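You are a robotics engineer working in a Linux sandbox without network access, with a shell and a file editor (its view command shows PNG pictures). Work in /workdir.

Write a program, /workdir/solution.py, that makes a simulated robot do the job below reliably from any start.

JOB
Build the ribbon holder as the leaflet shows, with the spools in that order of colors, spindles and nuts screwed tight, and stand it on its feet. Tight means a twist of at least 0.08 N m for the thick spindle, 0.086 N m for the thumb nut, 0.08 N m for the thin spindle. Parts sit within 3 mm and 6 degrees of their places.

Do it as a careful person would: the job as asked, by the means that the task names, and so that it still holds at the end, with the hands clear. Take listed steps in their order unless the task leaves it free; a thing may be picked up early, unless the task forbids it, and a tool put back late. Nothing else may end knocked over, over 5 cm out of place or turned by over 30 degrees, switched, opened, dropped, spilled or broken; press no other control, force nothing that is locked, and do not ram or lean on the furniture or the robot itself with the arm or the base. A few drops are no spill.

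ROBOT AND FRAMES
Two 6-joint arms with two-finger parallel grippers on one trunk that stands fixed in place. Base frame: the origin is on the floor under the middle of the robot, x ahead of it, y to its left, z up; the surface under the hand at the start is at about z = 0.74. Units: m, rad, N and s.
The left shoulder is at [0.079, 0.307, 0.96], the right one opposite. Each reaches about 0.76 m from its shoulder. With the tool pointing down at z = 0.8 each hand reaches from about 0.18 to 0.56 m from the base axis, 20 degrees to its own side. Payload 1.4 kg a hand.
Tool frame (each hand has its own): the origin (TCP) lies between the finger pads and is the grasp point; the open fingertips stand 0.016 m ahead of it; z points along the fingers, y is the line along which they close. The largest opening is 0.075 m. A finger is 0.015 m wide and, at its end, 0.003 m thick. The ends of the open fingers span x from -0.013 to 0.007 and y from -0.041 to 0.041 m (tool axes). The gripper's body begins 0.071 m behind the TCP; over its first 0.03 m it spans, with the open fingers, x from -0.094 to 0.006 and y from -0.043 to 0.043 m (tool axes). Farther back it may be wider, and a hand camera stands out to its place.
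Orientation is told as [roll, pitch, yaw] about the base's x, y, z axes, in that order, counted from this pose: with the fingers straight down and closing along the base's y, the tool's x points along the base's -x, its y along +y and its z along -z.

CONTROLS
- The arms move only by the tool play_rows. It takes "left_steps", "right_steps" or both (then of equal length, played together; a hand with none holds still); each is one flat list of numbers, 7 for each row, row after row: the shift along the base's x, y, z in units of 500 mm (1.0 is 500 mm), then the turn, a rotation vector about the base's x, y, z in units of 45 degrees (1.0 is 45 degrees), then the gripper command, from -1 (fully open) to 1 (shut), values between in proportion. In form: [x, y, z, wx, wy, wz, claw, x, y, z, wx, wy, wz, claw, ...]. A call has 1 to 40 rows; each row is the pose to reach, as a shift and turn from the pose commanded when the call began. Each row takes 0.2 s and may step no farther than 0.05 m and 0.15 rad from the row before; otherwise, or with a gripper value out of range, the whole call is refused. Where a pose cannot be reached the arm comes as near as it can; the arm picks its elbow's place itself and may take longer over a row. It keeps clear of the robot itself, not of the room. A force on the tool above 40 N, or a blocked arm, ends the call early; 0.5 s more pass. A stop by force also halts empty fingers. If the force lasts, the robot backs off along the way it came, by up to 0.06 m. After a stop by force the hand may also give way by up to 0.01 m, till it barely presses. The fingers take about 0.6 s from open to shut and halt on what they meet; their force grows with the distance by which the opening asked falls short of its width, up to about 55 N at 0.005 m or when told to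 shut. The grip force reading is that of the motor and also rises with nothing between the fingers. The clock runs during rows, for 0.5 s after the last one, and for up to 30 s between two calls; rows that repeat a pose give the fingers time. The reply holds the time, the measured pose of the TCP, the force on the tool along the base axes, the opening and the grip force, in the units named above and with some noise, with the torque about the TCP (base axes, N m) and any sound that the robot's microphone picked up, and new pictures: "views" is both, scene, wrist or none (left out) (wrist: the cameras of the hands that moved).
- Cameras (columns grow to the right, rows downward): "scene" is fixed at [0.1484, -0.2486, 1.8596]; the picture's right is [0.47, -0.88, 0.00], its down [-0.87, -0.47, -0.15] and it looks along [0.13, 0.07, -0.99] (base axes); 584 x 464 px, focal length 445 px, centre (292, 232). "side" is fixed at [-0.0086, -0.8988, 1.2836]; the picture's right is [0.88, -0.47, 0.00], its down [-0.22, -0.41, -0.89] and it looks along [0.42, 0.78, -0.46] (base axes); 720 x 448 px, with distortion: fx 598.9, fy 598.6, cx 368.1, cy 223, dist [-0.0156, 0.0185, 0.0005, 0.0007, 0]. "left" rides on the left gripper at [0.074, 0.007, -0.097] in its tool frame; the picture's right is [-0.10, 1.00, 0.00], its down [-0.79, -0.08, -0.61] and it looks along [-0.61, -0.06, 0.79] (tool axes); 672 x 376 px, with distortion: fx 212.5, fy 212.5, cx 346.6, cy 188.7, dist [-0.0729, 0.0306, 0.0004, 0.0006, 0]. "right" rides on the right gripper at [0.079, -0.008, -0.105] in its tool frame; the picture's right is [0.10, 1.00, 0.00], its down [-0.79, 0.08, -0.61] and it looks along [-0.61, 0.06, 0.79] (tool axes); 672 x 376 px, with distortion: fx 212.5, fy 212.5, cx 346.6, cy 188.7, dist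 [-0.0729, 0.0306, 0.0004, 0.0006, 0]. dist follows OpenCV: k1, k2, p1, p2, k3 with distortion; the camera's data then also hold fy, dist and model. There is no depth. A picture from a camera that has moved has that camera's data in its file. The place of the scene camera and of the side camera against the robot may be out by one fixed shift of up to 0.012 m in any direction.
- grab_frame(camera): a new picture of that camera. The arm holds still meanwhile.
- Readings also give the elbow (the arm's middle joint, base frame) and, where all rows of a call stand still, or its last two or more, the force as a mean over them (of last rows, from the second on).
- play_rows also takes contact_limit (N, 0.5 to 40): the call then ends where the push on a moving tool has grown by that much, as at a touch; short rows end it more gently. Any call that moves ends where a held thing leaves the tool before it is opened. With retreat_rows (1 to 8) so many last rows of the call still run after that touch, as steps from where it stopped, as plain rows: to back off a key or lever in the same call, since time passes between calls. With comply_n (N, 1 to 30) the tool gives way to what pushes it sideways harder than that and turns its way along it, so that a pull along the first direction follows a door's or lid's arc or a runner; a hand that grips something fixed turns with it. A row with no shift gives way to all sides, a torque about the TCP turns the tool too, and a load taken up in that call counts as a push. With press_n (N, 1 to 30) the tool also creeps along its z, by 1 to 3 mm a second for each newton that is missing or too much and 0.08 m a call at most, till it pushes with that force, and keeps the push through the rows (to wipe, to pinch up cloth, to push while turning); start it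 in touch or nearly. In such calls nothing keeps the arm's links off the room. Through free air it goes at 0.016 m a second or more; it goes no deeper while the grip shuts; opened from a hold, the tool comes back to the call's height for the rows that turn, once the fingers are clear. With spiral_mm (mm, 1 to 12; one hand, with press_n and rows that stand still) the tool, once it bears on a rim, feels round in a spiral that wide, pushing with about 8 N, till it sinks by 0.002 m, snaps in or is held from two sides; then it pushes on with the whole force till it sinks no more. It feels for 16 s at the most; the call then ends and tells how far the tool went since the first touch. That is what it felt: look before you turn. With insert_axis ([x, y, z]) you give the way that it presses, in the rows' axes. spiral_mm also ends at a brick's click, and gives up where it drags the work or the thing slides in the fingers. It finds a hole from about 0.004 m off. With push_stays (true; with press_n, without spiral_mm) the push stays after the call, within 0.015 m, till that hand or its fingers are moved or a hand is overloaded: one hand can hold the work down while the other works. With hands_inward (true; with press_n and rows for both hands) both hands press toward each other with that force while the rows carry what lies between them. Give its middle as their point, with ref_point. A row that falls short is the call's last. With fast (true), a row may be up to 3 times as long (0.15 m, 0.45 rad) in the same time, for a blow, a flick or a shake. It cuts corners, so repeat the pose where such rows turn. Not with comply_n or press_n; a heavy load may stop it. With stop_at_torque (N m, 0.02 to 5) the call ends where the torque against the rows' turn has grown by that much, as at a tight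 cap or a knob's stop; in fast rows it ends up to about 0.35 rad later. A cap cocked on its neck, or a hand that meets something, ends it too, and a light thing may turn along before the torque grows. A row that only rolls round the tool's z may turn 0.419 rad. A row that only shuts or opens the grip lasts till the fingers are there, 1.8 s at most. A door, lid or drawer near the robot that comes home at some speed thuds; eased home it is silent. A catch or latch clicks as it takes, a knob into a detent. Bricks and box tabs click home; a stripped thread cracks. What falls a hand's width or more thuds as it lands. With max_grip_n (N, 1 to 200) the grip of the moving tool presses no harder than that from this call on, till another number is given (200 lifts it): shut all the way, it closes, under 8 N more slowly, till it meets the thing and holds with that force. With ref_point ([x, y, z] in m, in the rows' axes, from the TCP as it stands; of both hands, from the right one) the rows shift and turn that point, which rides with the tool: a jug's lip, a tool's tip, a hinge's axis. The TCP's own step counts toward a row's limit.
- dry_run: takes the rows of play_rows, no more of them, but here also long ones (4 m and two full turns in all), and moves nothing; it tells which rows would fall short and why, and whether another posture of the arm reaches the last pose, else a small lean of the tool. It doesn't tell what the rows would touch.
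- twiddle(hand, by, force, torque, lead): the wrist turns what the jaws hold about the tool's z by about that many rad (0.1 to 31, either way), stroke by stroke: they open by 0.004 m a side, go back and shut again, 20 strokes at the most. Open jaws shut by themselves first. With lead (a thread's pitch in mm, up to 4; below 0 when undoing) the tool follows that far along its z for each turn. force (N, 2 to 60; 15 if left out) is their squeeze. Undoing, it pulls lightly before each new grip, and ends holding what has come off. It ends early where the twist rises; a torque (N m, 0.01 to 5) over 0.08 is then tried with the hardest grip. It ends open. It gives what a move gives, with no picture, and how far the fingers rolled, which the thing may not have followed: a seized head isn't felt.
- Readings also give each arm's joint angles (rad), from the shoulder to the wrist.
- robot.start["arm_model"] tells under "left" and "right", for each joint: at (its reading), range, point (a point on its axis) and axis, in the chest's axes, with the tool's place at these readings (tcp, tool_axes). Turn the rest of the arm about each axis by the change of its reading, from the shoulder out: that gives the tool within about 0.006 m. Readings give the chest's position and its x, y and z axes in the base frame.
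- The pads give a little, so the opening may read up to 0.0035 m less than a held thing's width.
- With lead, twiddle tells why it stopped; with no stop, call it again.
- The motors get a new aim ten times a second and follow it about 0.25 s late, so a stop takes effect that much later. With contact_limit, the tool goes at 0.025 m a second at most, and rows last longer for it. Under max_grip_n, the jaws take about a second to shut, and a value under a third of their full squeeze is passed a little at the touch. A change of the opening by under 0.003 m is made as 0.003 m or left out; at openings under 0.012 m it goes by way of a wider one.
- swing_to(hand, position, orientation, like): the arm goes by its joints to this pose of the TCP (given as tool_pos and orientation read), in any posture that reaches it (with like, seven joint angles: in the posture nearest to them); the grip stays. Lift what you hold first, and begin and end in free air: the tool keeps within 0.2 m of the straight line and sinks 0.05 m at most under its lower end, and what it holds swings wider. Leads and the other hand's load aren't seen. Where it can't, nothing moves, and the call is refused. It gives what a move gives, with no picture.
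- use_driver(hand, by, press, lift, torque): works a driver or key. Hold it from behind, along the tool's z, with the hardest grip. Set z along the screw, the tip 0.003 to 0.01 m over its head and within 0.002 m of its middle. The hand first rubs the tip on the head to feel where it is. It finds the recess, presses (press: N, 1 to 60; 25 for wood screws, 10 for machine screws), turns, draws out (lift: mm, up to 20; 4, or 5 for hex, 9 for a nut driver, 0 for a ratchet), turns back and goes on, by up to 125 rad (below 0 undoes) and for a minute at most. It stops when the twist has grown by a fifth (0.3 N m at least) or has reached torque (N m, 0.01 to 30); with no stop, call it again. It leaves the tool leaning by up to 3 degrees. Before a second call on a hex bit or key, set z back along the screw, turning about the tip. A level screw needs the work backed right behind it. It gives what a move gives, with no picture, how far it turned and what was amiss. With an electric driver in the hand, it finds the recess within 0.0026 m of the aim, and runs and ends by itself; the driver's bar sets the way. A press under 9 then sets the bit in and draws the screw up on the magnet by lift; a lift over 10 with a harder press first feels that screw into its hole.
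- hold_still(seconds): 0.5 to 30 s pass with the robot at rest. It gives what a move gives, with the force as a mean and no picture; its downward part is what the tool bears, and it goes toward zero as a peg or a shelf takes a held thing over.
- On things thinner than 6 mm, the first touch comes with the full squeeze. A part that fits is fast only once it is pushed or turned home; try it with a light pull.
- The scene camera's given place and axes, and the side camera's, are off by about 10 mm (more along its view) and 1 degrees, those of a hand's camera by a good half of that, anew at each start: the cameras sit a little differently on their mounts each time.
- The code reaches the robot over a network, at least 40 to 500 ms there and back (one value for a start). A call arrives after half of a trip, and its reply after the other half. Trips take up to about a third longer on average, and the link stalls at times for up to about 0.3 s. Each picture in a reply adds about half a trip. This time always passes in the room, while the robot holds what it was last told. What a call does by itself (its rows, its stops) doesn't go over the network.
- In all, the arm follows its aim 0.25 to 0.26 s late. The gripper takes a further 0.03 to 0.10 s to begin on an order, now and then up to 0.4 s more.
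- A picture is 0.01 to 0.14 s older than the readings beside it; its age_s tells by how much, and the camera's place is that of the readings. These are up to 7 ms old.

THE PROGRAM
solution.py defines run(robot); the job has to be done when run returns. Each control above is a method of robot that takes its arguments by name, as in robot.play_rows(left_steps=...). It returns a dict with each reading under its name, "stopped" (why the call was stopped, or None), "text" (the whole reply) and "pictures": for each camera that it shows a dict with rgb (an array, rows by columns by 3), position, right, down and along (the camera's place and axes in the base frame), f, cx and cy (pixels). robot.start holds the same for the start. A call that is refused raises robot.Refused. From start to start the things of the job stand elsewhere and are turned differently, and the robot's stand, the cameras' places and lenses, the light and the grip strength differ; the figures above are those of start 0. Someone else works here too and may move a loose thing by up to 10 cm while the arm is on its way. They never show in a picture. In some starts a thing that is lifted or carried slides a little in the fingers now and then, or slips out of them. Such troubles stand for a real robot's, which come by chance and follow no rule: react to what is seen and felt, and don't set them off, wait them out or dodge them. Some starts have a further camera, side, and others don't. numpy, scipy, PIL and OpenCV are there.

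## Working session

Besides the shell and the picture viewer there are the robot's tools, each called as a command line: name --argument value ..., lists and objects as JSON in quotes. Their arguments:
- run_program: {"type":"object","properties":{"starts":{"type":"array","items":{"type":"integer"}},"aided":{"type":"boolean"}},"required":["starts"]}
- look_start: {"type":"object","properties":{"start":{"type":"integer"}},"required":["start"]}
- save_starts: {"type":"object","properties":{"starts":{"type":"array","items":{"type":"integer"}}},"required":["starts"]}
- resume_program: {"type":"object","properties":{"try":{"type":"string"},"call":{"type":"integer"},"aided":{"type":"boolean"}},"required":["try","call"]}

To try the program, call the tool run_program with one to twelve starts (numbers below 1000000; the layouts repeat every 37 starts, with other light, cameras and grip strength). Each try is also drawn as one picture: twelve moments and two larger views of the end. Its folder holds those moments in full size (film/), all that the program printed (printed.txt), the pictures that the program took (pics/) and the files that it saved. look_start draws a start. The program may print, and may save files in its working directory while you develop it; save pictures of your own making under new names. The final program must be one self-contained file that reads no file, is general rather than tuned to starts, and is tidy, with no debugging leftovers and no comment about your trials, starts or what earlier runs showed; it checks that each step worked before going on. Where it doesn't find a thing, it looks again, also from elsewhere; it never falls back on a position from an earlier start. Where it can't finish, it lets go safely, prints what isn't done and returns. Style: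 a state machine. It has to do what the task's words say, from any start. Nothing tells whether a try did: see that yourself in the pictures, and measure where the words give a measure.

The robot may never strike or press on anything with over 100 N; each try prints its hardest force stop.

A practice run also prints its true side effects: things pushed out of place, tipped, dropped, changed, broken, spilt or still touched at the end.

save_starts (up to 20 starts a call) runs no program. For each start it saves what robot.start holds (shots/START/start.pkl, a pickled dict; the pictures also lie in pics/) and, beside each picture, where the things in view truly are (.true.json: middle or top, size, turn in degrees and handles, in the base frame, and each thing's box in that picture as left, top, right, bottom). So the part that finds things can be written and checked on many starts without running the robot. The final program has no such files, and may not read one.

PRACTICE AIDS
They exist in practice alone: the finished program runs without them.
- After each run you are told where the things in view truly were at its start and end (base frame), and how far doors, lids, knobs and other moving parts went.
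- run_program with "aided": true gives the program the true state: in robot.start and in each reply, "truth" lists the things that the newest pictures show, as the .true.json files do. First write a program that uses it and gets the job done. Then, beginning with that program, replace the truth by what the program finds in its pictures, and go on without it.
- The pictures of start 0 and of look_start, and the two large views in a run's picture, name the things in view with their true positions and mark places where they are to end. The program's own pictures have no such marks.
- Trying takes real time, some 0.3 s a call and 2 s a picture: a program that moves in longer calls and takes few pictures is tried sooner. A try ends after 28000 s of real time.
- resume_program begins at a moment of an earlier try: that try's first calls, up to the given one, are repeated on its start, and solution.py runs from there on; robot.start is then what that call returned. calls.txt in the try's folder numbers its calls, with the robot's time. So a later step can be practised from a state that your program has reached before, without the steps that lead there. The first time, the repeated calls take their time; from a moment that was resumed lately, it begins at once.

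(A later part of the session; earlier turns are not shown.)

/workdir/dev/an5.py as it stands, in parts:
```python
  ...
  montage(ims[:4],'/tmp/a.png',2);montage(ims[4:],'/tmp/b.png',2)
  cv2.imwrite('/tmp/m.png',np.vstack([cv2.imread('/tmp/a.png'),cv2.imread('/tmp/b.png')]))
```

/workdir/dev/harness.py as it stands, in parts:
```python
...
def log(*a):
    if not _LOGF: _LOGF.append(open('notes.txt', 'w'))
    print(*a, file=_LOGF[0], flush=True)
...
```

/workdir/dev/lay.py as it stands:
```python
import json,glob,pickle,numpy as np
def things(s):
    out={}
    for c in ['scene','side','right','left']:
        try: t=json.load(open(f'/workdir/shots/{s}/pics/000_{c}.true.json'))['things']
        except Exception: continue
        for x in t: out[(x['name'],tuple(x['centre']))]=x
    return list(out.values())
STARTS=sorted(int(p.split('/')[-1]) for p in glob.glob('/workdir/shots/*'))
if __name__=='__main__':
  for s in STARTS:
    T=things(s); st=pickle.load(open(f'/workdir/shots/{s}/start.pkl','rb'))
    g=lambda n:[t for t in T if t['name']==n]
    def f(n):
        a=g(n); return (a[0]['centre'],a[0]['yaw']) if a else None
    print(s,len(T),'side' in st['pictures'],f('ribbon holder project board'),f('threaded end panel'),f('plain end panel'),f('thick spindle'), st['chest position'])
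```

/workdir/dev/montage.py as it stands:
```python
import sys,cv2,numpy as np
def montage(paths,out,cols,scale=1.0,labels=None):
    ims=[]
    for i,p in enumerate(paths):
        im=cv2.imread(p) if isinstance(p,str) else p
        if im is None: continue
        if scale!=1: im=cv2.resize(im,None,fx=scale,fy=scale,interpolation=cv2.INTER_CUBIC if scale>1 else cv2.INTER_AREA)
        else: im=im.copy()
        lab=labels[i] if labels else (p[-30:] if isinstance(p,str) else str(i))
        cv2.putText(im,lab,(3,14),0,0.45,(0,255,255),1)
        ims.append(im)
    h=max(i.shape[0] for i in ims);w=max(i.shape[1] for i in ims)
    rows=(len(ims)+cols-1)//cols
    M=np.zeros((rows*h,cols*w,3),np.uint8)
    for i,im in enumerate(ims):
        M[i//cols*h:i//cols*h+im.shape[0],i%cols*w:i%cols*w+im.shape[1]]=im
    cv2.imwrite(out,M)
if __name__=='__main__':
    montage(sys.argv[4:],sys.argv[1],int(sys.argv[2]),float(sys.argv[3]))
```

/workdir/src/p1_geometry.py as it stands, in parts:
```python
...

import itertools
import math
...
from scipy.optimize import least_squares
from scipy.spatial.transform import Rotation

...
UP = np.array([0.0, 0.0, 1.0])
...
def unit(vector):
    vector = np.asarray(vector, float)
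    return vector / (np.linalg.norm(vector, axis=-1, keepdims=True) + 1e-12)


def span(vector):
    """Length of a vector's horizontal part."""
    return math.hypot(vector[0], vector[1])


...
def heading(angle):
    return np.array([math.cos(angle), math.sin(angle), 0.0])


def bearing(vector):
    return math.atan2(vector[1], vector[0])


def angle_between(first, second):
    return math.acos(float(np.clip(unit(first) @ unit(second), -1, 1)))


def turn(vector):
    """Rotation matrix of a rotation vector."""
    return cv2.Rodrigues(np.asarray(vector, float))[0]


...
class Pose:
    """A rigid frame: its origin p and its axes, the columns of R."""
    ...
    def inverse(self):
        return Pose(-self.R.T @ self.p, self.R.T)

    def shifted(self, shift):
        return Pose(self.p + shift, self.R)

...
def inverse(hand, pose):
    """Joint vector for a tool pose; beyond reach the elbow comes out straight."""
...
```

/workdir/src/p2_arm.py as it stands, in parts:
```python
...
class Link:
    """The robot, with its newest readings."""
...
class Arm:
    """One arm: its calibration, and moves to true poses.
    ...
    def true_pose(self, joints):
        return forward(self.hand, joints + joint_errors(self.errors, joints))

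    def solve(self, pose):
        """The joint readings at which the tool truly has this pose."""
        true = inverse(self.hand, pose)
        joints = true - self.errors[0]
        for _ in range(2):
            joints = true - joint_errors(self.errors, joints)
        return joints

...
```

```bash
cd /workdir/src && cat > p3_shapes.py <<'E'

# ---------------------------------------------------------------------------
# Shapes of the parts and of the hand
# ---------------------------------------------------------------------------


def circle(radius, height, centre=(0, 0), count=32, brighter=0):
    """Edge samples round a level circle: point, tangent, and whether it is signed.

    `brighter` is 1 where the outside is whiter, -1 the inside, 0 if unknown.
    """
    angles = np.arange(count) * 2 * math.pi / count
    out = np.column_stack([np.cos(angles), np.sin(angles), np.zeros(count)])
    return np.column_stack([radius * out + (*centre, height),
                            np.cross(UP, out) * (brighter or 1), np.full(count, abs(brighter))])


def segment(start, end, spacing=0.004):
    start, end = np.asarray(start, float), np.asarray(end, float)
    count = max(1, round(np.linalg.norm(end - start) / spacing))
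    points = start + (np.arange(count)[:, None] + 0.5) / count * (end - start)
    return np.column_stack([points, np.tile(unit(end - start), (count, 1)), np.zeros(count)])


class Solid:
    """The convex hull of some points, for tests of distance and of sight."""

    def __init__(self, corners):
        self.corners = np.array(corners, float)
        planes = np.unique(ConvexHull(self.corners).equations.round(6), axis=0)
        self.normals, self.offsets = planes[:, :3], planes[:, 3]

    def distance(self, points):
        return (points @ self.normals.T + self.offsets).max(-1)

    def hides(self, eye, points, grown):
        """Which lines of sight from the eye pass through the solid."""
        at_eye = self.normals @ eye + self.offsets - grown
        at_point = points @ self.normals.T + self.offsets - grown
        crossing = at_eye / (at_eye - at_point + 1e-12)
        enters = np.where(at_eye > 0, np.where(at_point > 0, 2, crossing), 0).max(-1)
        leaves = np.where((at_eye <= 0) & (at_point > 0), crossing, 1).min(-1)
        return enters < leaves

    def edges(self, eye):
        return np.zeros((0, 7))


def box(low, high):
    return Solid(list(itertools.product(*zip(low, high))))


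class Cylinder(Solid):
    """Stands along z; `rims` are the heights at which an end's edge shows."""

    def __init__(self, radius, low, high, centre=(0, 0), rims=()):
        super().__init__(np.vstack([circle(radius, z, centre, 20)[:, :3] for z in (low, high)]))
        self.radius, self.low, self.high = radius, low, high
        self.centre, self.rims = np.array(centre, float), rims

    def edges(self, eye):
        away = eye[:2] - self.centre
        half = math.acos(min(1.0, self.radius / (span(away) + 1e-9)))
        lines = [circle(self.radius, z, self.centre, 24) for z in self.rims]
        for side in (-1, 1) if half else ():
            x, y = self.centre + self.radius * heading(bearing(away) + side * half)[:2]
            lines.append(segment((x, y, self.low + 0.002), (x, y, self.high - 0.002)))
        return np.vstack(lines + [super().edges(eye)])


class Plate(Solid):
    """A flat piece with a convex outline, which runs counterclockwise."""

    def __init__(self, outline, low, high):
        super().__init__([(x, y, z) for x, y in outline for z in (low, high)])
        self.outline, self.low, self.high = np.array(outline), low, high

    def edges(self, eye):
        """The outline as the eye sees it."""
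        lines = []
        near, far = (self.high, self.low) if eye[2] > self.low else (self.low, self.high)
        for start, end in zip(self.outline, np.roll(self.outline, -1, axis=0)):
            along, to_eye = end - start, eye[:2] - start
            side_shows = along[0] * to_eye[1] < along[1] * to_eye[0]
            for z in (near, far) if side_shows else (near,):
                lines.append(segment((*start, z), (*end, z), 0.005))
        return np.vstack(lines)


class Thing:
    """Something in the room: solids and face markings in its own frame."""

    def __init__(self, name, solids, marks=(), pose=None):
        self.name, self.solids, self.pose = name, list(solids), pose
        self.marks = np.vstack([np.zeros((0, 7)), *marks])
        self.plain_solids = []

    @property
    def all_solids(self):
        return self.solids + self.plain_solids

    def edges(self, eye):
        """Edge samples that the thing itself doesn't hide from an eye in its frame."""
        edges = np.vstack([self.marks] + [solid.edges(eye) for solid in self.solids])
        for solid in self.solids:
            edges = edges[~solid.hides(eye, edges[:, :3], -0.0005)]
        for solid in self.plain_solids:
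            edges = edges[~solid.hides(eye, edges[:, :3], 0.0015)]
        return edges


TABLE, BOARD = 0.74, 0.749
PANEL, BODY, STUD = 0.012, 0.104, 0.024
HOLE = {"thick": (0.008, -0.04), "thin": (0.008, 0.04), "rail": (-0.03, 0.0)}
ROD_RADIUS = {"thick": 0.011, "thin": 0.007, "rail": 0.007}
ROD_FOOT = {"thick": (0.005, 0.01), "thin": (0.003, 0.01), "rail": (0.004, 0.0105)}
NUT_RADIUS, NUT_HEIGHT = 0.014, 0.016
# Radii of the bore, the inner and outer edge of the coloured ring and the rim; height.
BROAD, NARROW = (0.012, 0.0164, 0.0248, 0.028, 0.033), (0.008, 0.0124, 0.0218, 0.025, 0.02)
# Each ribbon's colour as a share of the spool's white, and its spool's size.
SPOOLS = {
    "pink": ((1.01, 0.73, 0.89), NARROW), "orange": ((0.94, 0.56, 0.29), NARROW),
    "teal": ((0.28, 0.66, 0.71), NARROW), "blue": ((0.29, 0.43, 0.76), NARROW),
    "purple": ((0.49, 0.36, 0.68), NARROW), "red": ((0.75, 0.29, 0.29), BROAD),
    "yellow": ((1.0, 0.9, 0.37), BROAD), "green": ((0.34, 0.58, 0.39), BROAD),
}


def make_spool(name, size, pose=None):
    """The frame's origin is the middle of the upper face."""
    _, inner, outer, rim, height = size
    spool = Thing(name, [Solid(Cylinder(rim, -height, 0).corners)],
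                  [circle(inner, 0, brighter=-1), circle(outer, 0, brighter=1)], pose)
    spool.size, spool.radius, spool.height = size, rim, height
    return spool


def make_nut(pose=None):
    """The frame's origin is the middle of the upper face."""
    head = Cylinder(NUT_RADIUS - 0.0002, -0.008, 0, rims=(0,))
    nut = Thing("nut", [head, Solid(Cylinder(0.008, -NUT_HEIGHT, -0.008).corners)],
                [circle(0.003, 0, count=12, brighter=1)], pose)
    nut.radius, nut.height = NUT_RADIUS, NUT_HEIGHT
    return nut


def panel_outline():
    """The straight edge, the foot, is at x = -0.045."""
    half = [(-0.045, -0.088)] + [
        (0.02 + 0.025 * math.sin(a), -0.0535 - 0.025 * math.cos(a))
        for a in np.linspace(0.15, math.pi / 2, 6)]
    return half + [(x, -y) for x, y in reversed(half)]


def make_panel(name, pose=None):
    """The frame's origin is the middle of the face with the holes in view."""
    radii = {"thick": 0.0035, "thin": 0.0035, "rail": 0.0042}
    if name == "threaded panel":
        radii.update(thick=0.008, thin=0.006)
    marks = [circle(radius, 0, HOLE[hole], 12) for hole, radius in radii.items()]
    return Thing(name, [Plate(panel_outline(), -PANEL, 0)], marks, pose)


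def rod_solids(name, centre=(0, 0)):
    """A spindle or the rail, standing on the lower end of its body."""
    body = Cylinder(ROD_RADIUS[name], 0, BODY, centre, rims=(0, BODY))
    if name == "rail":
        return [body, Cylinder(0.004, BODY, BODY + 0.0105, centre)]
    return [body, Cylinder(0.003, BODY, BODY + STUD, centre)]


def make_rod(name, pose=None):
    radius, length = ROD_FOOT[name]
    rod = Thing(name, rod_solids(name), pose=pose)
    rod.plain_solids.append(Cylinder(radius, -length, -0.002))
    rod.radius = ROD_RADIUS[name]
    return rod


# A finger's corners, with y counted outward from its inner face.
FINGER = np.array([(0.007, 0, 0.016), (0.007, 0.003, 0.016), (-0.013, 0, 0.016),
                   (-0.013, 0.003, 0.016), (0.006, 0, -0.071), (0.006, 0.018, -0.06),
                   (-0.09, 0, -0.06), (-0.09, 0.018, -0.06), (-0.09, 0, -0.071)])
FINGERS = {side: Solid(FINGER * (1, side, 1)) for side in (-1, 1)}
PALM = box((-0.094, -0.045, -0.101), (0.006, 0.045, -0.069))
E
sed -i 's/^from scipy.spatial.transform import Rotation/from scipy.spatial import ConvexHull\nfrom scipy.spatial.transform import Rotation/' p1_geometry.py
cat > p4_vision.py <<'E'

# ---------------------------------------------------------------------------
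# Vision
# ---------------------------------------------------------------------------


def sample(image, pixels):
    """Interpolates an image at an array of pixel positions."""
    flat = pixels.reshape(-1, 2).astype(np.float32)
    padded = np.pad(flat, ((0, -len(flat) % 256 or 256), (0, 0))).reshape(-1, 256, 2)
    values = cv2.remap(image, padded, None, cv2.INTER_LINEAR, borderMode=cv2.BORDER_REPLICATE)
    return values.reshape(-1, *image.shape[2:])[:len(flat)].reshape(
        pixels.shape[:-1] + image.shape[2:])


class View:
    """A picture of a hand's camera, with the state of the arm that took it."""

    def __init__(self, arm, picture):
        self.arm, self.joints, self.opening = arm, arm.joints, arm.opening
        self.rgb = np.ascontiguousarray(picture["rgb"], np.uint8)
        self.focal = np.array([picture["f"], picture.get("fy", picture["f"])])
        self.centre = np.array([picture["cx"], picture["cy"]])
        self.distortion = picture.get("dist", np.zeros(5))
        self.place()

    def place(self):
        """Puts the camera where the arm's calibration now has it."""
        self.tool = self.arm.true_pose(self.joints)
        self.camera = self.tool @ self.arm.mount

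    def project(self, points):
        local = (points - self.camera.p) @ self.camera.R
        depth = np.maximum(local[..., 2], 0.2 * np.abs(local[..., :2]).max(-1) + 1e-6)
        x, y = local[..., 0] / depth, local[..., 1] / depth
        k1, k2, p1, p2, k3 = self.distortion
        r2 = x * x + y * y
        gain = 1 + r2 * (k1 + r2 * (k2 + r2 * k3))
        return self.centre + self.focal * np.stack([
            x * gain + 2 * p1 * x * y + p2 * (r2 + 2 * x * x),
            y * gain + 2 * p2 * x * y + p1 * (r2 + 2 * y * y)], -1)

    def rays(self, pixels):
        """Directions of pixels in the camera's frame."""
        matrix = np.diag([*self.focal, 1.0])
        matrix[:2, 2] = self.centre
        flat = cv2.undistortPoints(np.array(pixels, float).reshape(-1, 1, 2), matrix,
                                   np.array(self.distortion))[:, 0]
        return unit(np.column_stack([flat, np.ones(len(flat))]))

    def shows(self, points, others=()):
        """Which points are in the picture and not behind the hand or other things."""
        pixels = self.project(points)
        seen = ((pixels > 4) & (pixels < np.array(self.rgb.shape[1::-1]) - 5)).all(-1)
        screens = [(self.tool, PALM, 0.003)]
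        screens += [(self.tool.shifted(side * self.opening / 2 * self.tool.R[:, 1]), finger, 0.002)
                    for side, finger in FINGERS.items()]
        screens += [(thing.pose, solid, 0.001) for thing in others for solid in thing.all_solids]
        for pose, solid, grown in screens:
            local = pose.inverse()
            seen &= ~solid.hides(local(self.camera.p), local(points), grown)
        return seen

    def outline(self, thing, pose, others=()):
        """Visible edge samples of a thing: points, normals in the picture, signedness."""
        edges = thing.edges(pose.inverse()(self.camera.p))
        edges = edges[self.shows(pose(edges[:, :3]), others)]
        points = pose(edges[:, :3])
        along = unit(self.project(points + 1e-4 * edges[:, 3:6] @ pose.R.T) - self.project(points))
        return points, along[:, ::-1] * (-1, 1), edges[:, 6] > 0

    @functools.lru_cache(maxsize=4)
    def smooth(self):
        return cv2.GaussianBlur(self.rgb.astype(np.float32), (0, 0), 0.6)

    @functools.lru_cache(maxsize=4)
    def grain(self):
        """Per pixel, the doubled direction of the edge there; short where it is faint."""
        image = np.sqrt(cv2.GaussianBlur(self.rgb.astype(np.float32), (0, 0), 1.1) + 4)
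        dx, dy = (cv2.Sobel(image, -1, *order, scale=1 / 8) for order in ((1, 0), (0, 1)))
        xx, yy, xy = (dx * dx).sum(2), (dy * dy).sum(2), (dx * dy).sum(2)
        return np.dstack([xx - yy, 2 * xy]) / (xx + yy + 0.25 ** 2)[..., None]

    def edge_offsets(self, pixels, normals, signed, reach):
        """How far along its normal the edge nearest each pixel lies, and how strong it is."""
        steps = np.arange(-round(2 * reach) - 2, round(2 * reach) + 3) / 2
        line = pixels[:, None] + steps[:, None] * normals[:, None]
        along = (normals[:, ::-1] * (-1, 1))[:, None]
        profile = sum(sample(self.smooth(), line + k * along) for k in (-1, 0, 1)) / 3
        whiteness = profile.min(2)
        slope = np.where(signed[:, None], 1.7 * (whiteness[:, 2:] - whiteness[:, :-2]),
                         np.linalg.norm(profile[:, 2:] - profile[:, :-2], axis=2))
        before, middle, after = slope[:, :-2], slope[:, 1:-1], slope[:, 2:]
        peaks = np.where((middle >= before) & (middle > after), middle.clip(0), 0)
        best = (np.sqrt(peaks) * np.exp(-0.5 * (steps[2:-2] / reach) ** 2)).argmax(1)
        at = np.arange(len(best)), best
        bend = np.maximum(2 * middle[at] - before[at] - after[at], 1e-6)
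        return steps[2:-2][best] + np.clip(0.25 * (after[at] - before[at]) / bend, -0.5, 0.5), peaks[at]

    def flatten(self, height, radius, cell):
        """The level plane at a height as seen from above: its points and their colours."""
        ticks = np.arange(-radius, radius, cell)
        x, y = np.meshgrid(ticks + self.camera.p[0], ticks + self.camera.p[1])
        points = np.dstack([x, y, np.full_like(x, height)])
        return points, sample(self.smooth(), self.project(points))


def nudged(pose, step, axes):
    """A pose after a small shift and turn, both given in some axes."""
    return Pose(pose.p + axes @ step[:3], turn(axes @ step[3:]) @ pose.R)


def fit(thing, views, start, spread, others=(), axes=np.eye(3), reaches=(3, 2, 1.5, 1.5)):
    """Lays a thing's edges on those of the pictures.

    `spread` is how far its pose may be from `start`: three shifts and three
    turns in `axes`. Returns the pose, the share of its visible edges that
    were met, and their number.
    """
    step, spread = np.zeros(6), np.array(spread, float) + 1e-7
    for reach in reaches:
        pose = nudged(start, step, axes)
        slopes, offsets, weights = [np.zeros((0, 6))], [], []
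        for view in views:
            points, normals, signed = view.outline(thing, pose, others)
            if not len(points):
                continue
            pixels = view.project(points)
            offset, strength = view.edge_offsets(pixels, normals, signed, reach)
            moves = [np.broadcast_to(axis, points.shape) for axis in axes.T]
            moves += [np.cross(axis, points - pose.p) for axis in axes.T]
            moved = view.project(points + 1e-5 * np.array(moves))
            slopes.append(((moved - pixels) * normals).sum(2).T / 1e-5)
            offsets += list(offset)
            weights += list(strength ** 2 / (strength ** 2 + 6.0 ** 2))
        if len(offsets) < 12:
            return start, 0.0, len(offsets)
        slopes, offsets, weights = np.vstack(slopes), np.array(offsets), np.array(weights)
        change = np.zeros(6)
        for scale in (1.5, 0.8, 0.4, 0.25, 0.25):
            trust = weights / (1 + ((offsets - slopes @ change) / (scale * reach)) ** 2)
            change = np.linalg.solve(
                slopes.T @ (slopes * trust[:, None]) + np.diag(spread ** -2),
                slopes.T @ (trust * offsets) - step / spread ** 2)
        step = step + change
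    met = (np.abs(offsets - slopes @ change) < 0.8) & (weights > 0.4)
    return nudged(start, step, axes), float(met.mean()), len(met)


def search(thing, views, starts, shifts, others=()):
    """The pose, among shifts of some poses, at which a thing's edges match best."""
    best = (-1.0, starts[0])
    for start in starts:
        total, count = np.zeros(len(shifts)), 0
        for view in views:
            points, normals, _ = view.outline(thing, start, others)
            every = max(1, len(points) // 60)
            points, (nx, ny) = points[::every], normals[::every].T
            doubled = np.column_stack([nx * nx - ny * ny, 2 * nx * ny])
            for first in range(0, len(shifts), 2000) if len(points) else ():
                pixels = view.project(shifts[first:first + 2000, None] + points)
                total[first:first + 2000] += (sample(view.grain(), pixels) * doubled).sum((1, 2))
            count += len(points)
        score = total.max() / (count + 10)
        if score > best[0]:
            best = score, start.shifted(shifts[total.argmax()])
    return best[1], float(best[0])


def grid(cell, *reaches, axes=np.eye(3)):
    """Shifts that fill a box, which reaches so far along each of the axes."""
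    ticks = [cell * np.arange(-round(reach / cell), round(reach / cell) + 1)
             for reach in (*reaches, 0, 0)[:3]]
    return np.stack(np.meshgrid(*ticks), -1).reshape(-1, 3) @ axes.T


def ring_colour(view, spool, pose):
    """Name of the ribbon colour on a spool's face, if it is one."""
    bore, inner, outer, _, _ = spool.size
    rings = [pose(circle(radius, 0)[:, :3]) for radius in ((inner + outer) / 2, (bore + inner) / 2)]
    seen = view.shows(rings[0]) & view.shows(rings[1])
    if seen.sum() < 8:
        return None
    colour, white = (np.median(sample(view.smooth(), view.project(ring[seen])), 0) for ring in rings)
    misses = {}
    for name, (share, _) in SPOOLS.items():
        # Blur mixes some of the ribbon's colour, and of the dark bore, into the white.
        for mixed in (0, 0.15, 0.3, 0.45):
            ratio = np.log(np.array(share) / (1 - mixed + mixed * np.array(share)))
            miss = np.log((colour + 1) / (white + 1)) - ratio
            misses[name, mixed] = np.linalg.norm(miss - 0.6 * miss.mean()) + 0.1 * mixed
    name, mixed = min(misses, key=misses.get)
    return name if misses[name, mixed] < 0.3 else None


def fit_spool(view, spool, start, others=()):
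    """A spool's pose from the rings on its face in one picture, with the share met."""
    scale = view.focal[0] / np.linalg.norm(start.p - view.camera.p)
    reaches = [max(1.2, scale * reach) for reach in (0.003, 0.002, 0.0015, 0.001)]
    pose, met, count = fit(spool, [view], start, (0.03,) * 3 + (0.3, 0.3, 0), others,
                           start.R, reaches)
    return pose, met * min(1.0, count / 36)


def spot_spools(view):
    """The spools that a picture shows lying about: colour -> pose of the upper face."""
    cell = 0.0015
    points, colours = view.flatten(BOARD + 0.025, 0.42, cell)
    whiteness = np.log(colours.min(2) + 15)
    radii = cell * np.hypot(*np.meshgrid(np.arange(-21, 22), np.arange(-21, 22)))
    match = 0
    for scale in (0.92, 1.05, 1.2):
        bore, inner, outer, rim = scale * np.array(NARROW[:4])
        white = ((radii > bore) & (radii < inner)) | ((radii > outer) & (radii < rim))
        face = cv2.GaussianBlur(white.astype(np.float32), (0, 0), 0.9)
        mask = ((radii > 0.7 * bore) & (radii < rim - cell / 2)).astype(np.float32)
        face = (face - face[mask > 0].mean()) * mask
        mean, square = (cv2.filter2D(x, -1, mask / mask.sum()) for x in (whiteness, whiteness ** 2))
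        spread = np.sqrt(np.maximum(square - mean ** 2, 0) + 0.04 ** 2)
        match = np.maximum(match, cv2.filter2D(whiteness, -1, face) / spread
                           / np.linalg.norm(face) / math.sqrt(mask.sum()))
    peaks = (match > 0.36) & (match == cv2.dilate(match, np.ones((21, 21), np.uint8)))
    places = points[peaks][np.argsort(-match[peaks])]
    found = {}
    for place in places[view.shows(places)][:20]:
        best = (0.7, None, None)
        for size in (NARROW, BROAD):
            spool = make_spool("spool", size)
            sight = place - view.camera.p
            start = Pose(view.camera.p + sight * (BOARD + size[4] - view.camera.p[2]) / sight[2])
            pose, met = fit_spool(view, spool, start)
            name = ring_colour(view, spool, pose) if met > best[0] else None
            if name and SPOOLS[name][1] is size and abs(pose.p[2] - start.p[2]) < 0.05:
                best = met, name, pose
        if best[1] and best[1] not in found:
            found[best[1]] = best[2]
    return found
E
sed -i 's/^import itertools/import functools\nimport itertools/' p1_geometry.py
cd /workdir/dev && cat > off.py <<'E'
import os; os.environ['OPENBLAS_NUM_THREADS']='1'
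import glob,pickle,time,sys
for f in sorted(glob.glob('/workdir/src/p*.py')): exec(compile(open(f).read(),f,'exec'))
from montage import montage
np.set_printoptions(suppress=True, linewidth=200, precision=4)
def mm(v): return np.round(np.asarray(v) * 1000, 1)
def deg(v): return np.round(np.degrees(v), 1)
def readlog(path):
    f=open(path,'rb');L=[]
    while True:
        try: x=pickle.load(f)
        except EOFError: break
        if isinstance(x,list): return [e[:3] for e in x]
        L.append(x)
    return L
class Fake:
    def __init__(s,start): s.start=start
def views_of(L):
    link=Link(Fake(L[0][2]));arms={h:Arm(link,h) for h in('left','right')};V=[]
    for i,(n,k,r) in enumerate(L):
        if 'left_tool_pos' in r: link.reply=r
        for h in arms:
            if h in (r.get('pictures') or {}):
                v=View(arms[h],r['pictures'][h]);v.i=i;v.truth=r.get('truth');V.append(v)
    return arms,V
def draw(view,items,zoom=2,others=(),crop=None):
    im=cv2.resize((255*(view.rgb[...,::-1]/255.)**0.75).astype(np.uint8),None,fx=zoom,fy=zoom,interpolation=cv2.INTER_CUBIC);U=[]
    for th,pose in items:
        pts,n,s=view.outline(th,pose,others)
        for u in view.project(pts):
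            U.append(u);cv2.circle(im,tuple(np.round(((u+0.5)*zoom-0.5)*16).astype(int)),12,(0,255,0),-1,cv2.LINE_AA,4)
    if crop and U:
        c=((np.min(U,0)+np.max(U,0))/2*zoom).astype(int);im=np.pad(im,((crop,crop),(crop,crop),(0,0)))[c[1]+crop//2:c[1]+crop//2+crop,c[0]+crop//2:c[0]+crop//2+crop]
    return im
E
cat > /tmp/t.py <<'E'
sys_path=__import__('sys').path.insert(0,'/workdir/dev')
from off import *
import lay
for s in (0,5,7,21):
    L=readlog(f'/workdir/runs/004_start{s}/log.pkl');arms,V=views_of(L);T=[t for t in lay.things(s) if 'spool' in t['name']]
    C=np.array([t['centre'] for t in T]);t0=time.time();tab={};vis=0;hit=0
    for v in V[::4]:
        F=spot_spools(v)
        ok=v.shows(C+[0.03,0,0.01])&v.shows(C+[-0.03,0,0.01])&v.shows(C+[0,0.03,0.01])&v.shows(C+[0,-.03,0.01])&(np.linalg.norm(C-v.camera.p,axis=1)<0.42)
        got=set()
        for n,p in F.items():
            d=np.linalg.norm(C[:,:2]-p.p[:2],axis=1);j=d.argmin() if d.min()<0.045 else -1
            tab[n,int(j)]=tab.get((n,int(j)),0)+1;got.add(j)
        vis+=ok.sum();hit+=sum(j in got for j in np.nonzero(ok)[0])
    print(s,round((time.time()-t0)/len(V[::4]),2),vis,hit,sorted(tab.items(),key=lambda x:x[0][1]))
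E
python3 /tmp/t.py
```

```text
0 0.32 80 66 [(('red', 0), 13), (('yellow', 1), 6), (('green', 2), 6), (('pink', 3), 8), (('orange', 4), 4), (('teal', 5), 19), (('blue', 6), 14), (('purple', 7), 17)]
5 0.26 93 68 [(('red', 0), 7), (('yellow', 1), 5), (('green', 2), 7), (('pink', 3), 4), (('orange', 4), 10), (('teal', 5), 18), (('blue', 6), 17), (('purple', 7), 15)]
7 0.33 87 66 [(('pink', -1), 1), (('red', 0), 10), (('yellow', 1), 8), (('green', 2), 9), (('pink', 3), 2), (('orange', 4), 12), (('pink', 4), 2), (('teal', 5), 19), (('blue', 6), 2), (('purple', 7), 19)]
21 0.32 86 67 [(('pink', -1), 1), (('red', 0), 10), (('yellow', 1), 4), (('green', 2), 10), (('pink', 3), 10), (('orange', 4), 12), (('pink', 4), 1), (('teal', 5), 14), (('blue', 6), 8), (('pink', 6), 1), (('purple', 7), 9)]
```

```bash
cd /workdir/dev && cat > /tmp/t.py <<'E'
sys_path=__import__('sys').path.insert(0,'/workdir/dev')
from off import *
import lay
names=['red','yellow','green','pink','orange','teal','blue','purple'];ims=[];lab=[]
for s in (0,5,7,21):
    L=readlog(f'/workdir/runs/004_start{s}/log.pkl');arms,V=views_of(L);T=[t for t in lay.things(s) if 'spool' in t['name']]
    C=np.array([t['centre'] for t in T])
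    for v in V[::4]:
        F=spot_spools(v)
        ok=v.shows(C+[0.03,0,0.01])&v.shows(C+[-0.03,0,0.01])&v.shows(C+[0,0.03,0.01])&v.shows(C+[0,-.03,0.01])&(np.linalg.norm(C-v.camera.p,axis=1)<0.36)
        bad=[(C[j],'miss '+names[j]) for j in np.nonzero(ok)[0] if names[j] not in F]+[(p.p,'WRONG '+n) for n,p in F.items() if span(p.p-C[names.index(n)])>0.045]
        for c,l in bad:
            u=v.project(c).astype(int);im=np.pad(v.rgb[...,::-1],((45,45),(45,45),(0,0)))[u[1]:u[1]+90,u[0]:u[0]+90]
            ims.append(cv2.resize(im,None,fx=1.8,fy=1.8));lab.append(l)
montage(ims[:54],'/tmp/m.png',9,1,lab[:54])
E
python3 /tmp/t.py
```

```text
(no output)
```

View /tmp/m.png

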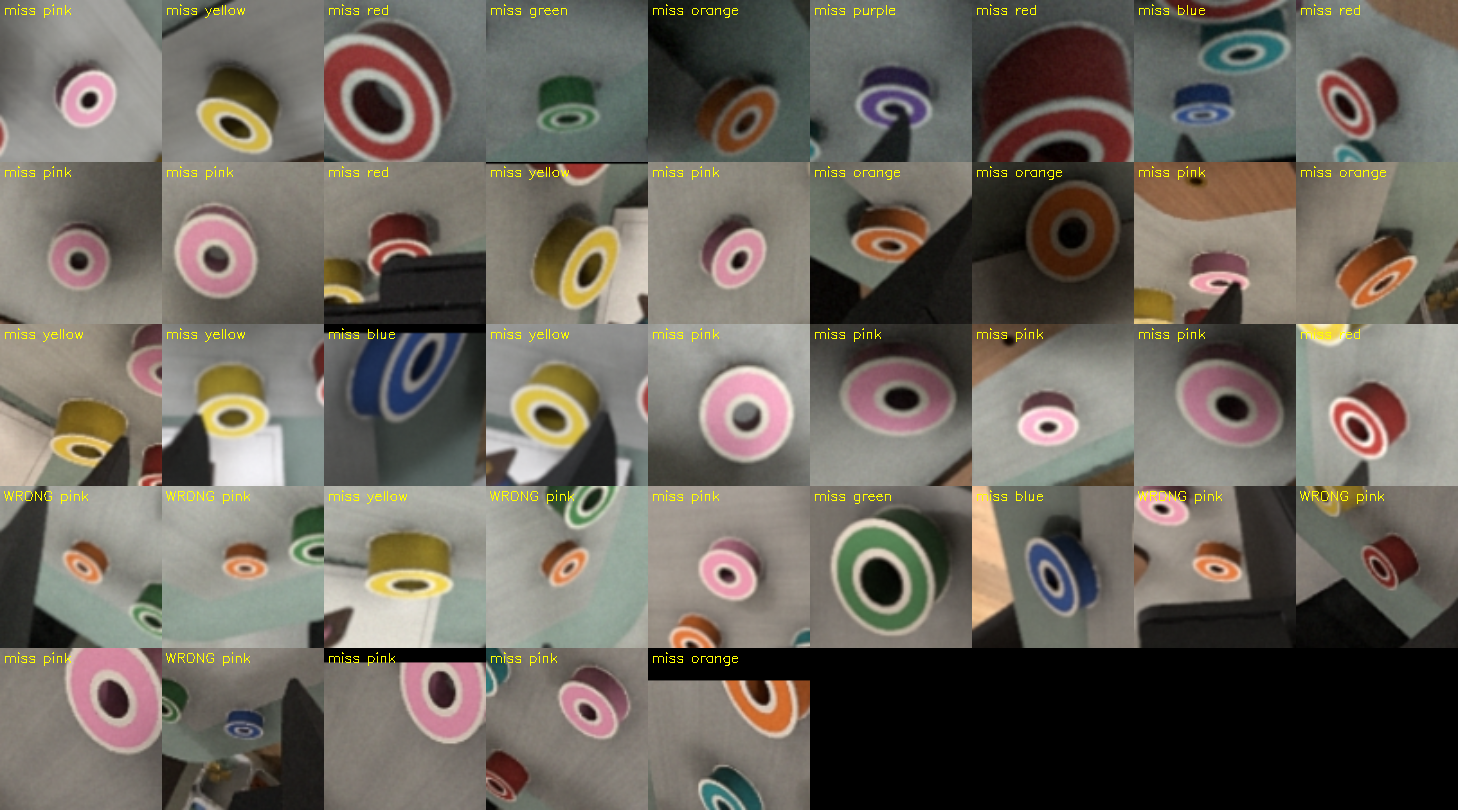

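```bash
cd /workdir/src && python3 - <<'E'
s=open('p4_vision.py').read()
a=s.index('    misses = {}\n');b=s.index('def fit_spool')
s=s[:a]+'''    distance = np.linalg.norm(pose.p - view.camera.p)
    misses = {}
    for name, (share, _) in SPOOLS.items():
        # From afar, blur mixes the ribbon's colour and the dark bore into the white.
        for mixed in np.linspace(0, min(0.85, 1.8 * distance), 7):
            ratio = np.log(np.array(share) / (1 - mixed + mixed * np.array(share)))
            miss = np.log((colour + 1) / (white + 1)) - ratio
            misses[name, mixed] = np.linalg.norm(miss - 0.6 * miss.mean()) / np.linalg.norm(ratio)
    name, mixed = min(misses, key=misses.get)
    return name if misses[name, mixed] < 0.33 else None


'''+s[b:]
s=s.replace('''    for scale in (0.92, 1.05, 1.2):
        bore, inner, outer, rim = scale * np.array(NARROW[:4])''','''    for size, scale in itertools.product((NARROW, BROAD), (0.88, 1.0, 1.13)):
        bore, inner, outer, rim = scale * np.array(size[:4])''')
s=s.replace("(radii > 0.7 * bore) & (radii < rim - cell / 2)","(radii > bore + 0.8 * cell) & (radii < rim - cell / 2)")
s=s.replace("np.arange(-21, 22), np.arange(-21, 22)","np.arange(-22, 23), np.arange(-22, 23)")
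s=s.replace("match > 0.36","match > 0.4").replace("[:20]","[:24]")
open('p4_vision.py','w').write(s)
E
python3 /tmp/t.py
```

```text
(no output)
```

View /tmp/m.png

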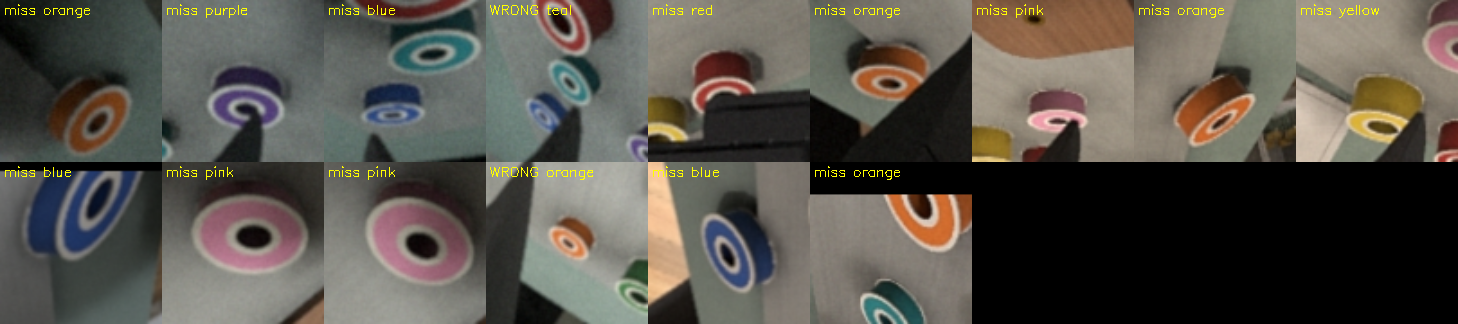

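```bash
cd /workdir/dev && cat > /tmp/t2.py <<'E'
sys_path=__import__('sys').path.insert(0,'/workdir/dev')
from off import *
import off,lay,inspect
src=open('/workdir/src/p4_vision.py').read();src=src[src.index('def spot_spools'):]
src=src.replace("    found = {}","    found = {};DBG[:]=[points,match]").replace("            name = ring_colour","            DBG.append((place,size[0],met,pose,start,ring_colour(view,spool,pose)))\n            name = ring_colour")
DBG=[];exec(src)
names=['red','yellow','green','pink','orange','teal','blue','purple']
for s in (0,5,7,21):
    L=readlog(f'/workdir/runs/004_start{s}/log.pkl');arms,V=views_of(L);T=[t for t in lay.things(s) if 'spool' in t['name']]
    C=np.array([t['centre'] for t in T])
    for v in V[::4]:
        F=spot_spools(v)
        ok=v.shows(C+[0.03,0,0.01])&v.shows(C+[-0.03,0,0.01])&v.shows(C+[0,0.03,0.01])&v.shows(C+[0,-.03,0.01])&(np.linalg.norm(C-v.camera.p,axis=1)<0.36)
        for j in np.nonzero(ok)[0]:
            if names[j] in F: continue
            m=np.linalg.norm(DBG[0][...,:2]-C[j,:2],axis=2)<0.035
            print(s,v.i,names[j],T[j].get('tilt'),'ncc %.2f'%DBG[1][m].max(),[(d[1],round(d[2],2),d[5],float(deg(angle_between(d[3].axis,UP))),float(mm(d[3].p[2]-d[4].p[2]))) for d in DBG[2:] if span(d[0]-C[j])<0.04])
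E
python3 /tmp/t2.py
```

```text
0 55 orange 22 ncc 0.34 []
0 55 purple 0 ncc 0.59 []
0 83 blue 0 ncc 0.46 []
5 32 red 0 ncc 0.33 []
5 44 orange 21 ncc 0.29 []
5 71 pink 0 ncc 0.36 []
5 71 orange 21 ncc 0.22 []
5 87 yellow 0 ncc 0.41 [(0.008, 0.16, None, 7.3, 4.4), (0.012, 0.33, None, 6.6, 0.8)]
7 20 blue 16 ncc 0.37 []
7 55 pink 0 ncc 0.34 []
7 63 pink 0 ncc 0.32 []
21 20 blue 16 ncc 0.43 [(0.008, 0.42, None, 3.6, 4.7), (0.012, 0.36, None, 5.7, -13.8)]
21 75 orange 0 ncc 0.30 []
```

```bash
cd /workdir/src && python3 - <<'E'
s=open('p4_vision.py').read()
s=s.replace("match > 0.4)","match > 0.3)").replace("[:24]","[:30]")
a=s.index("        best = (0.7, None, None)");
s=s[:a]+'''        best, level = (0.7, None, None), {}
        for tilt, size in itertools.product(LEANS, (NARROW, BROAD)):
            if any(tilt) and (best[1] or level[size] < 0.25):
                continue
            spool = make_spool("spool", size)
            sight = place - view.camera.p
            start = Pose(view.camera.p + sight * (BOARD + size[4] - view.camera.p[2]) / sight[2],
                         turn(tilt))
            pose, met = fit_spool(view, spool, start)
            level.setdefault(size, met)
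            name = ring_colour(view, spool, pose) if met > best[0] else None
            if name and SPOOLS[name][1] is size and abs(pose.p[2] - start.p[2]) < 0.05:
                best = met, name, pose
        if best[1] and best[1] not in found:
            found[best[1]] = best[2]
    return found
'''
s=s.replace('''def sample(image, pixels):''','''# A thing lies level, or leans on one of the board's edges.
LEANS = ((0, 0, 0), (0, 0.33, 0), (0, -0.33, 0), (0.33, 0, 0), (-0.33, 0, 0))


def sample(image, pixels):''',1)
open('p4_vision.py','w').write(s)
E
cd ../dev; time python3 /tmp/t2.py; cat > /tmp/t.py <<'E'
sys_path=__import__('sys').path.insert(0,'/workdir/dev')
from off import *
ims=[]
for s in (0,5,7,21):
    L=readlog(f'/workdir/runs/004_start{s}/log.pkl');arms,V=views_of(L)
    for h in arms:
        W=[v for v in V if v.arm.hand==h][::3]
        m=np.mean([np.log(v.rgb.mean(2)+10) for v in W],0)
        im=np.clip((m-3)*120,0,255).astype(np.uint8)[125:215,255:435];im=cv2.cvtColor(cv2.resize(im,None,fx=4,fy=4,interpolation=cv2.INTER_CUBIC),8)
        v=W[0]
        for sy in(-1,1):
            for X in FINGER[:4]:
                u=(v.project(v.tool((X+[0,0.0375,0])*[1,sy,1]))-[255,125]+0.375)*4;cv2.circle(im,tuple(np.round(u).astype(int)),2,(0,0,255),-1)
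        ims.append(im)
montage(ims[:6],'/tmp/m.png',2)
E
python3 /tmp/t.py
```

```text
0 55 purple 0 ncc 0.59 [(0.008, 0.38, 'purple', 2.0, 2.1), (0.012, 0.39, None, 1.3, -5.5), (0.008, 0.48, 'purple', 22.3, 2.6), (0.012, 0.43, 'purple', 23.1, 0.8), (0.008, 0.43, 'purple', 8.4, 3.5), (0.012, 0.42, None, 24.5, 2.7), (0.008, 0.47, 'purple', 9.2, 4.6), (0.012, 0.25, None, 14.9, -0.8), (0.008, 0.34, 'purple', 23.3, 7.8), (0.012, 0.34, 'green', 13.3, 5.4)]
0 83 blue 0 ncc 0.46 []
5 44 orange 21 ncc 0.29 []
5 71 pink 0 ncc 0.36 [(0.008, 0.4, None, 1.2, 4.1), (0.012, 0.34, None, 3.2, -0.9), (0.008, 0.18, None, 6.7, 0.3), (0.012, 0.19, None, 14.4, -0.4), (0.008, 0.37, None, 3.2, -1.2), (0.012, 0.26, None, 19.3, -2.8), (0.008, 0.4, None, 8.2, 7.8), (0.012, 0.23, None, 24.6, -2.4), (0.008, 0.16, None, 12.9, -4.4), (0.012, 0.23, None, 14.0, 0.3)]
5 71 orange 21 ncc 0.22 []
5 87 yellow 0 ncc 0.41 [(0.008, 0.16, None, 7.3, 4.4), (0.012, 0.33, None, 6.6, 0.8), (0.012, 0.18, None, 6.1, 0.4), (0.012, 0.29, None, 18.9, -4.0), (0.012, 0.21, None, 14.0, 4.6), (0.012, 0.16, None, 10.0, -5.4)]
7 20 blue 16 ncc 0.37 [(0.008, 0.34, 'blue', 5.6, -1.8), (0.012, 0.4, 'blue', 18.9, 1.1), (0.008, 0.29, 'blue', 11.1, 2.8), (0.012, 0.17, 'purple', 13.7, -0.6), (0.008, 0.49, 'blue', 28.2, -0.3), (0.012, 0.45, 'blue', 19.6, 1.6), (0.008, 0.33, 'blue', 15.1, -5.0), (0.012, 0.08, None, 18.5, -0.8), (0.008, 0.29, None, 10.3, 0.1), (0.012, 0.61, 'blue', 16.7, -4.3)]
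21 20 blue 16 ncc 0.43 [(0.008, 0.42, None, 3.6, 4.7), (0.012, 0.36, None, 5.7, -13.8), (0.008, 0.34, None, 17.6, 4.9), (0.012, 0.22, None, 26.3, -2.3), (0.008, 0.34, None, 7.4, 10.7), (0.012, 0.34, None, 17.4, 3.3), (0.008, 0.33, None, 17.4, 6.4), (0.012, 0.34, None, 12.7, 1.8), (0.008, 0.41, None, 14.7, -7.1), (0.012, 0.22, None, 13.5, -5.6)]
21 75 orange 0 ncc 0.30 []
real	0m48.934s
user	0m48.476s
sys	0m0.600s
```

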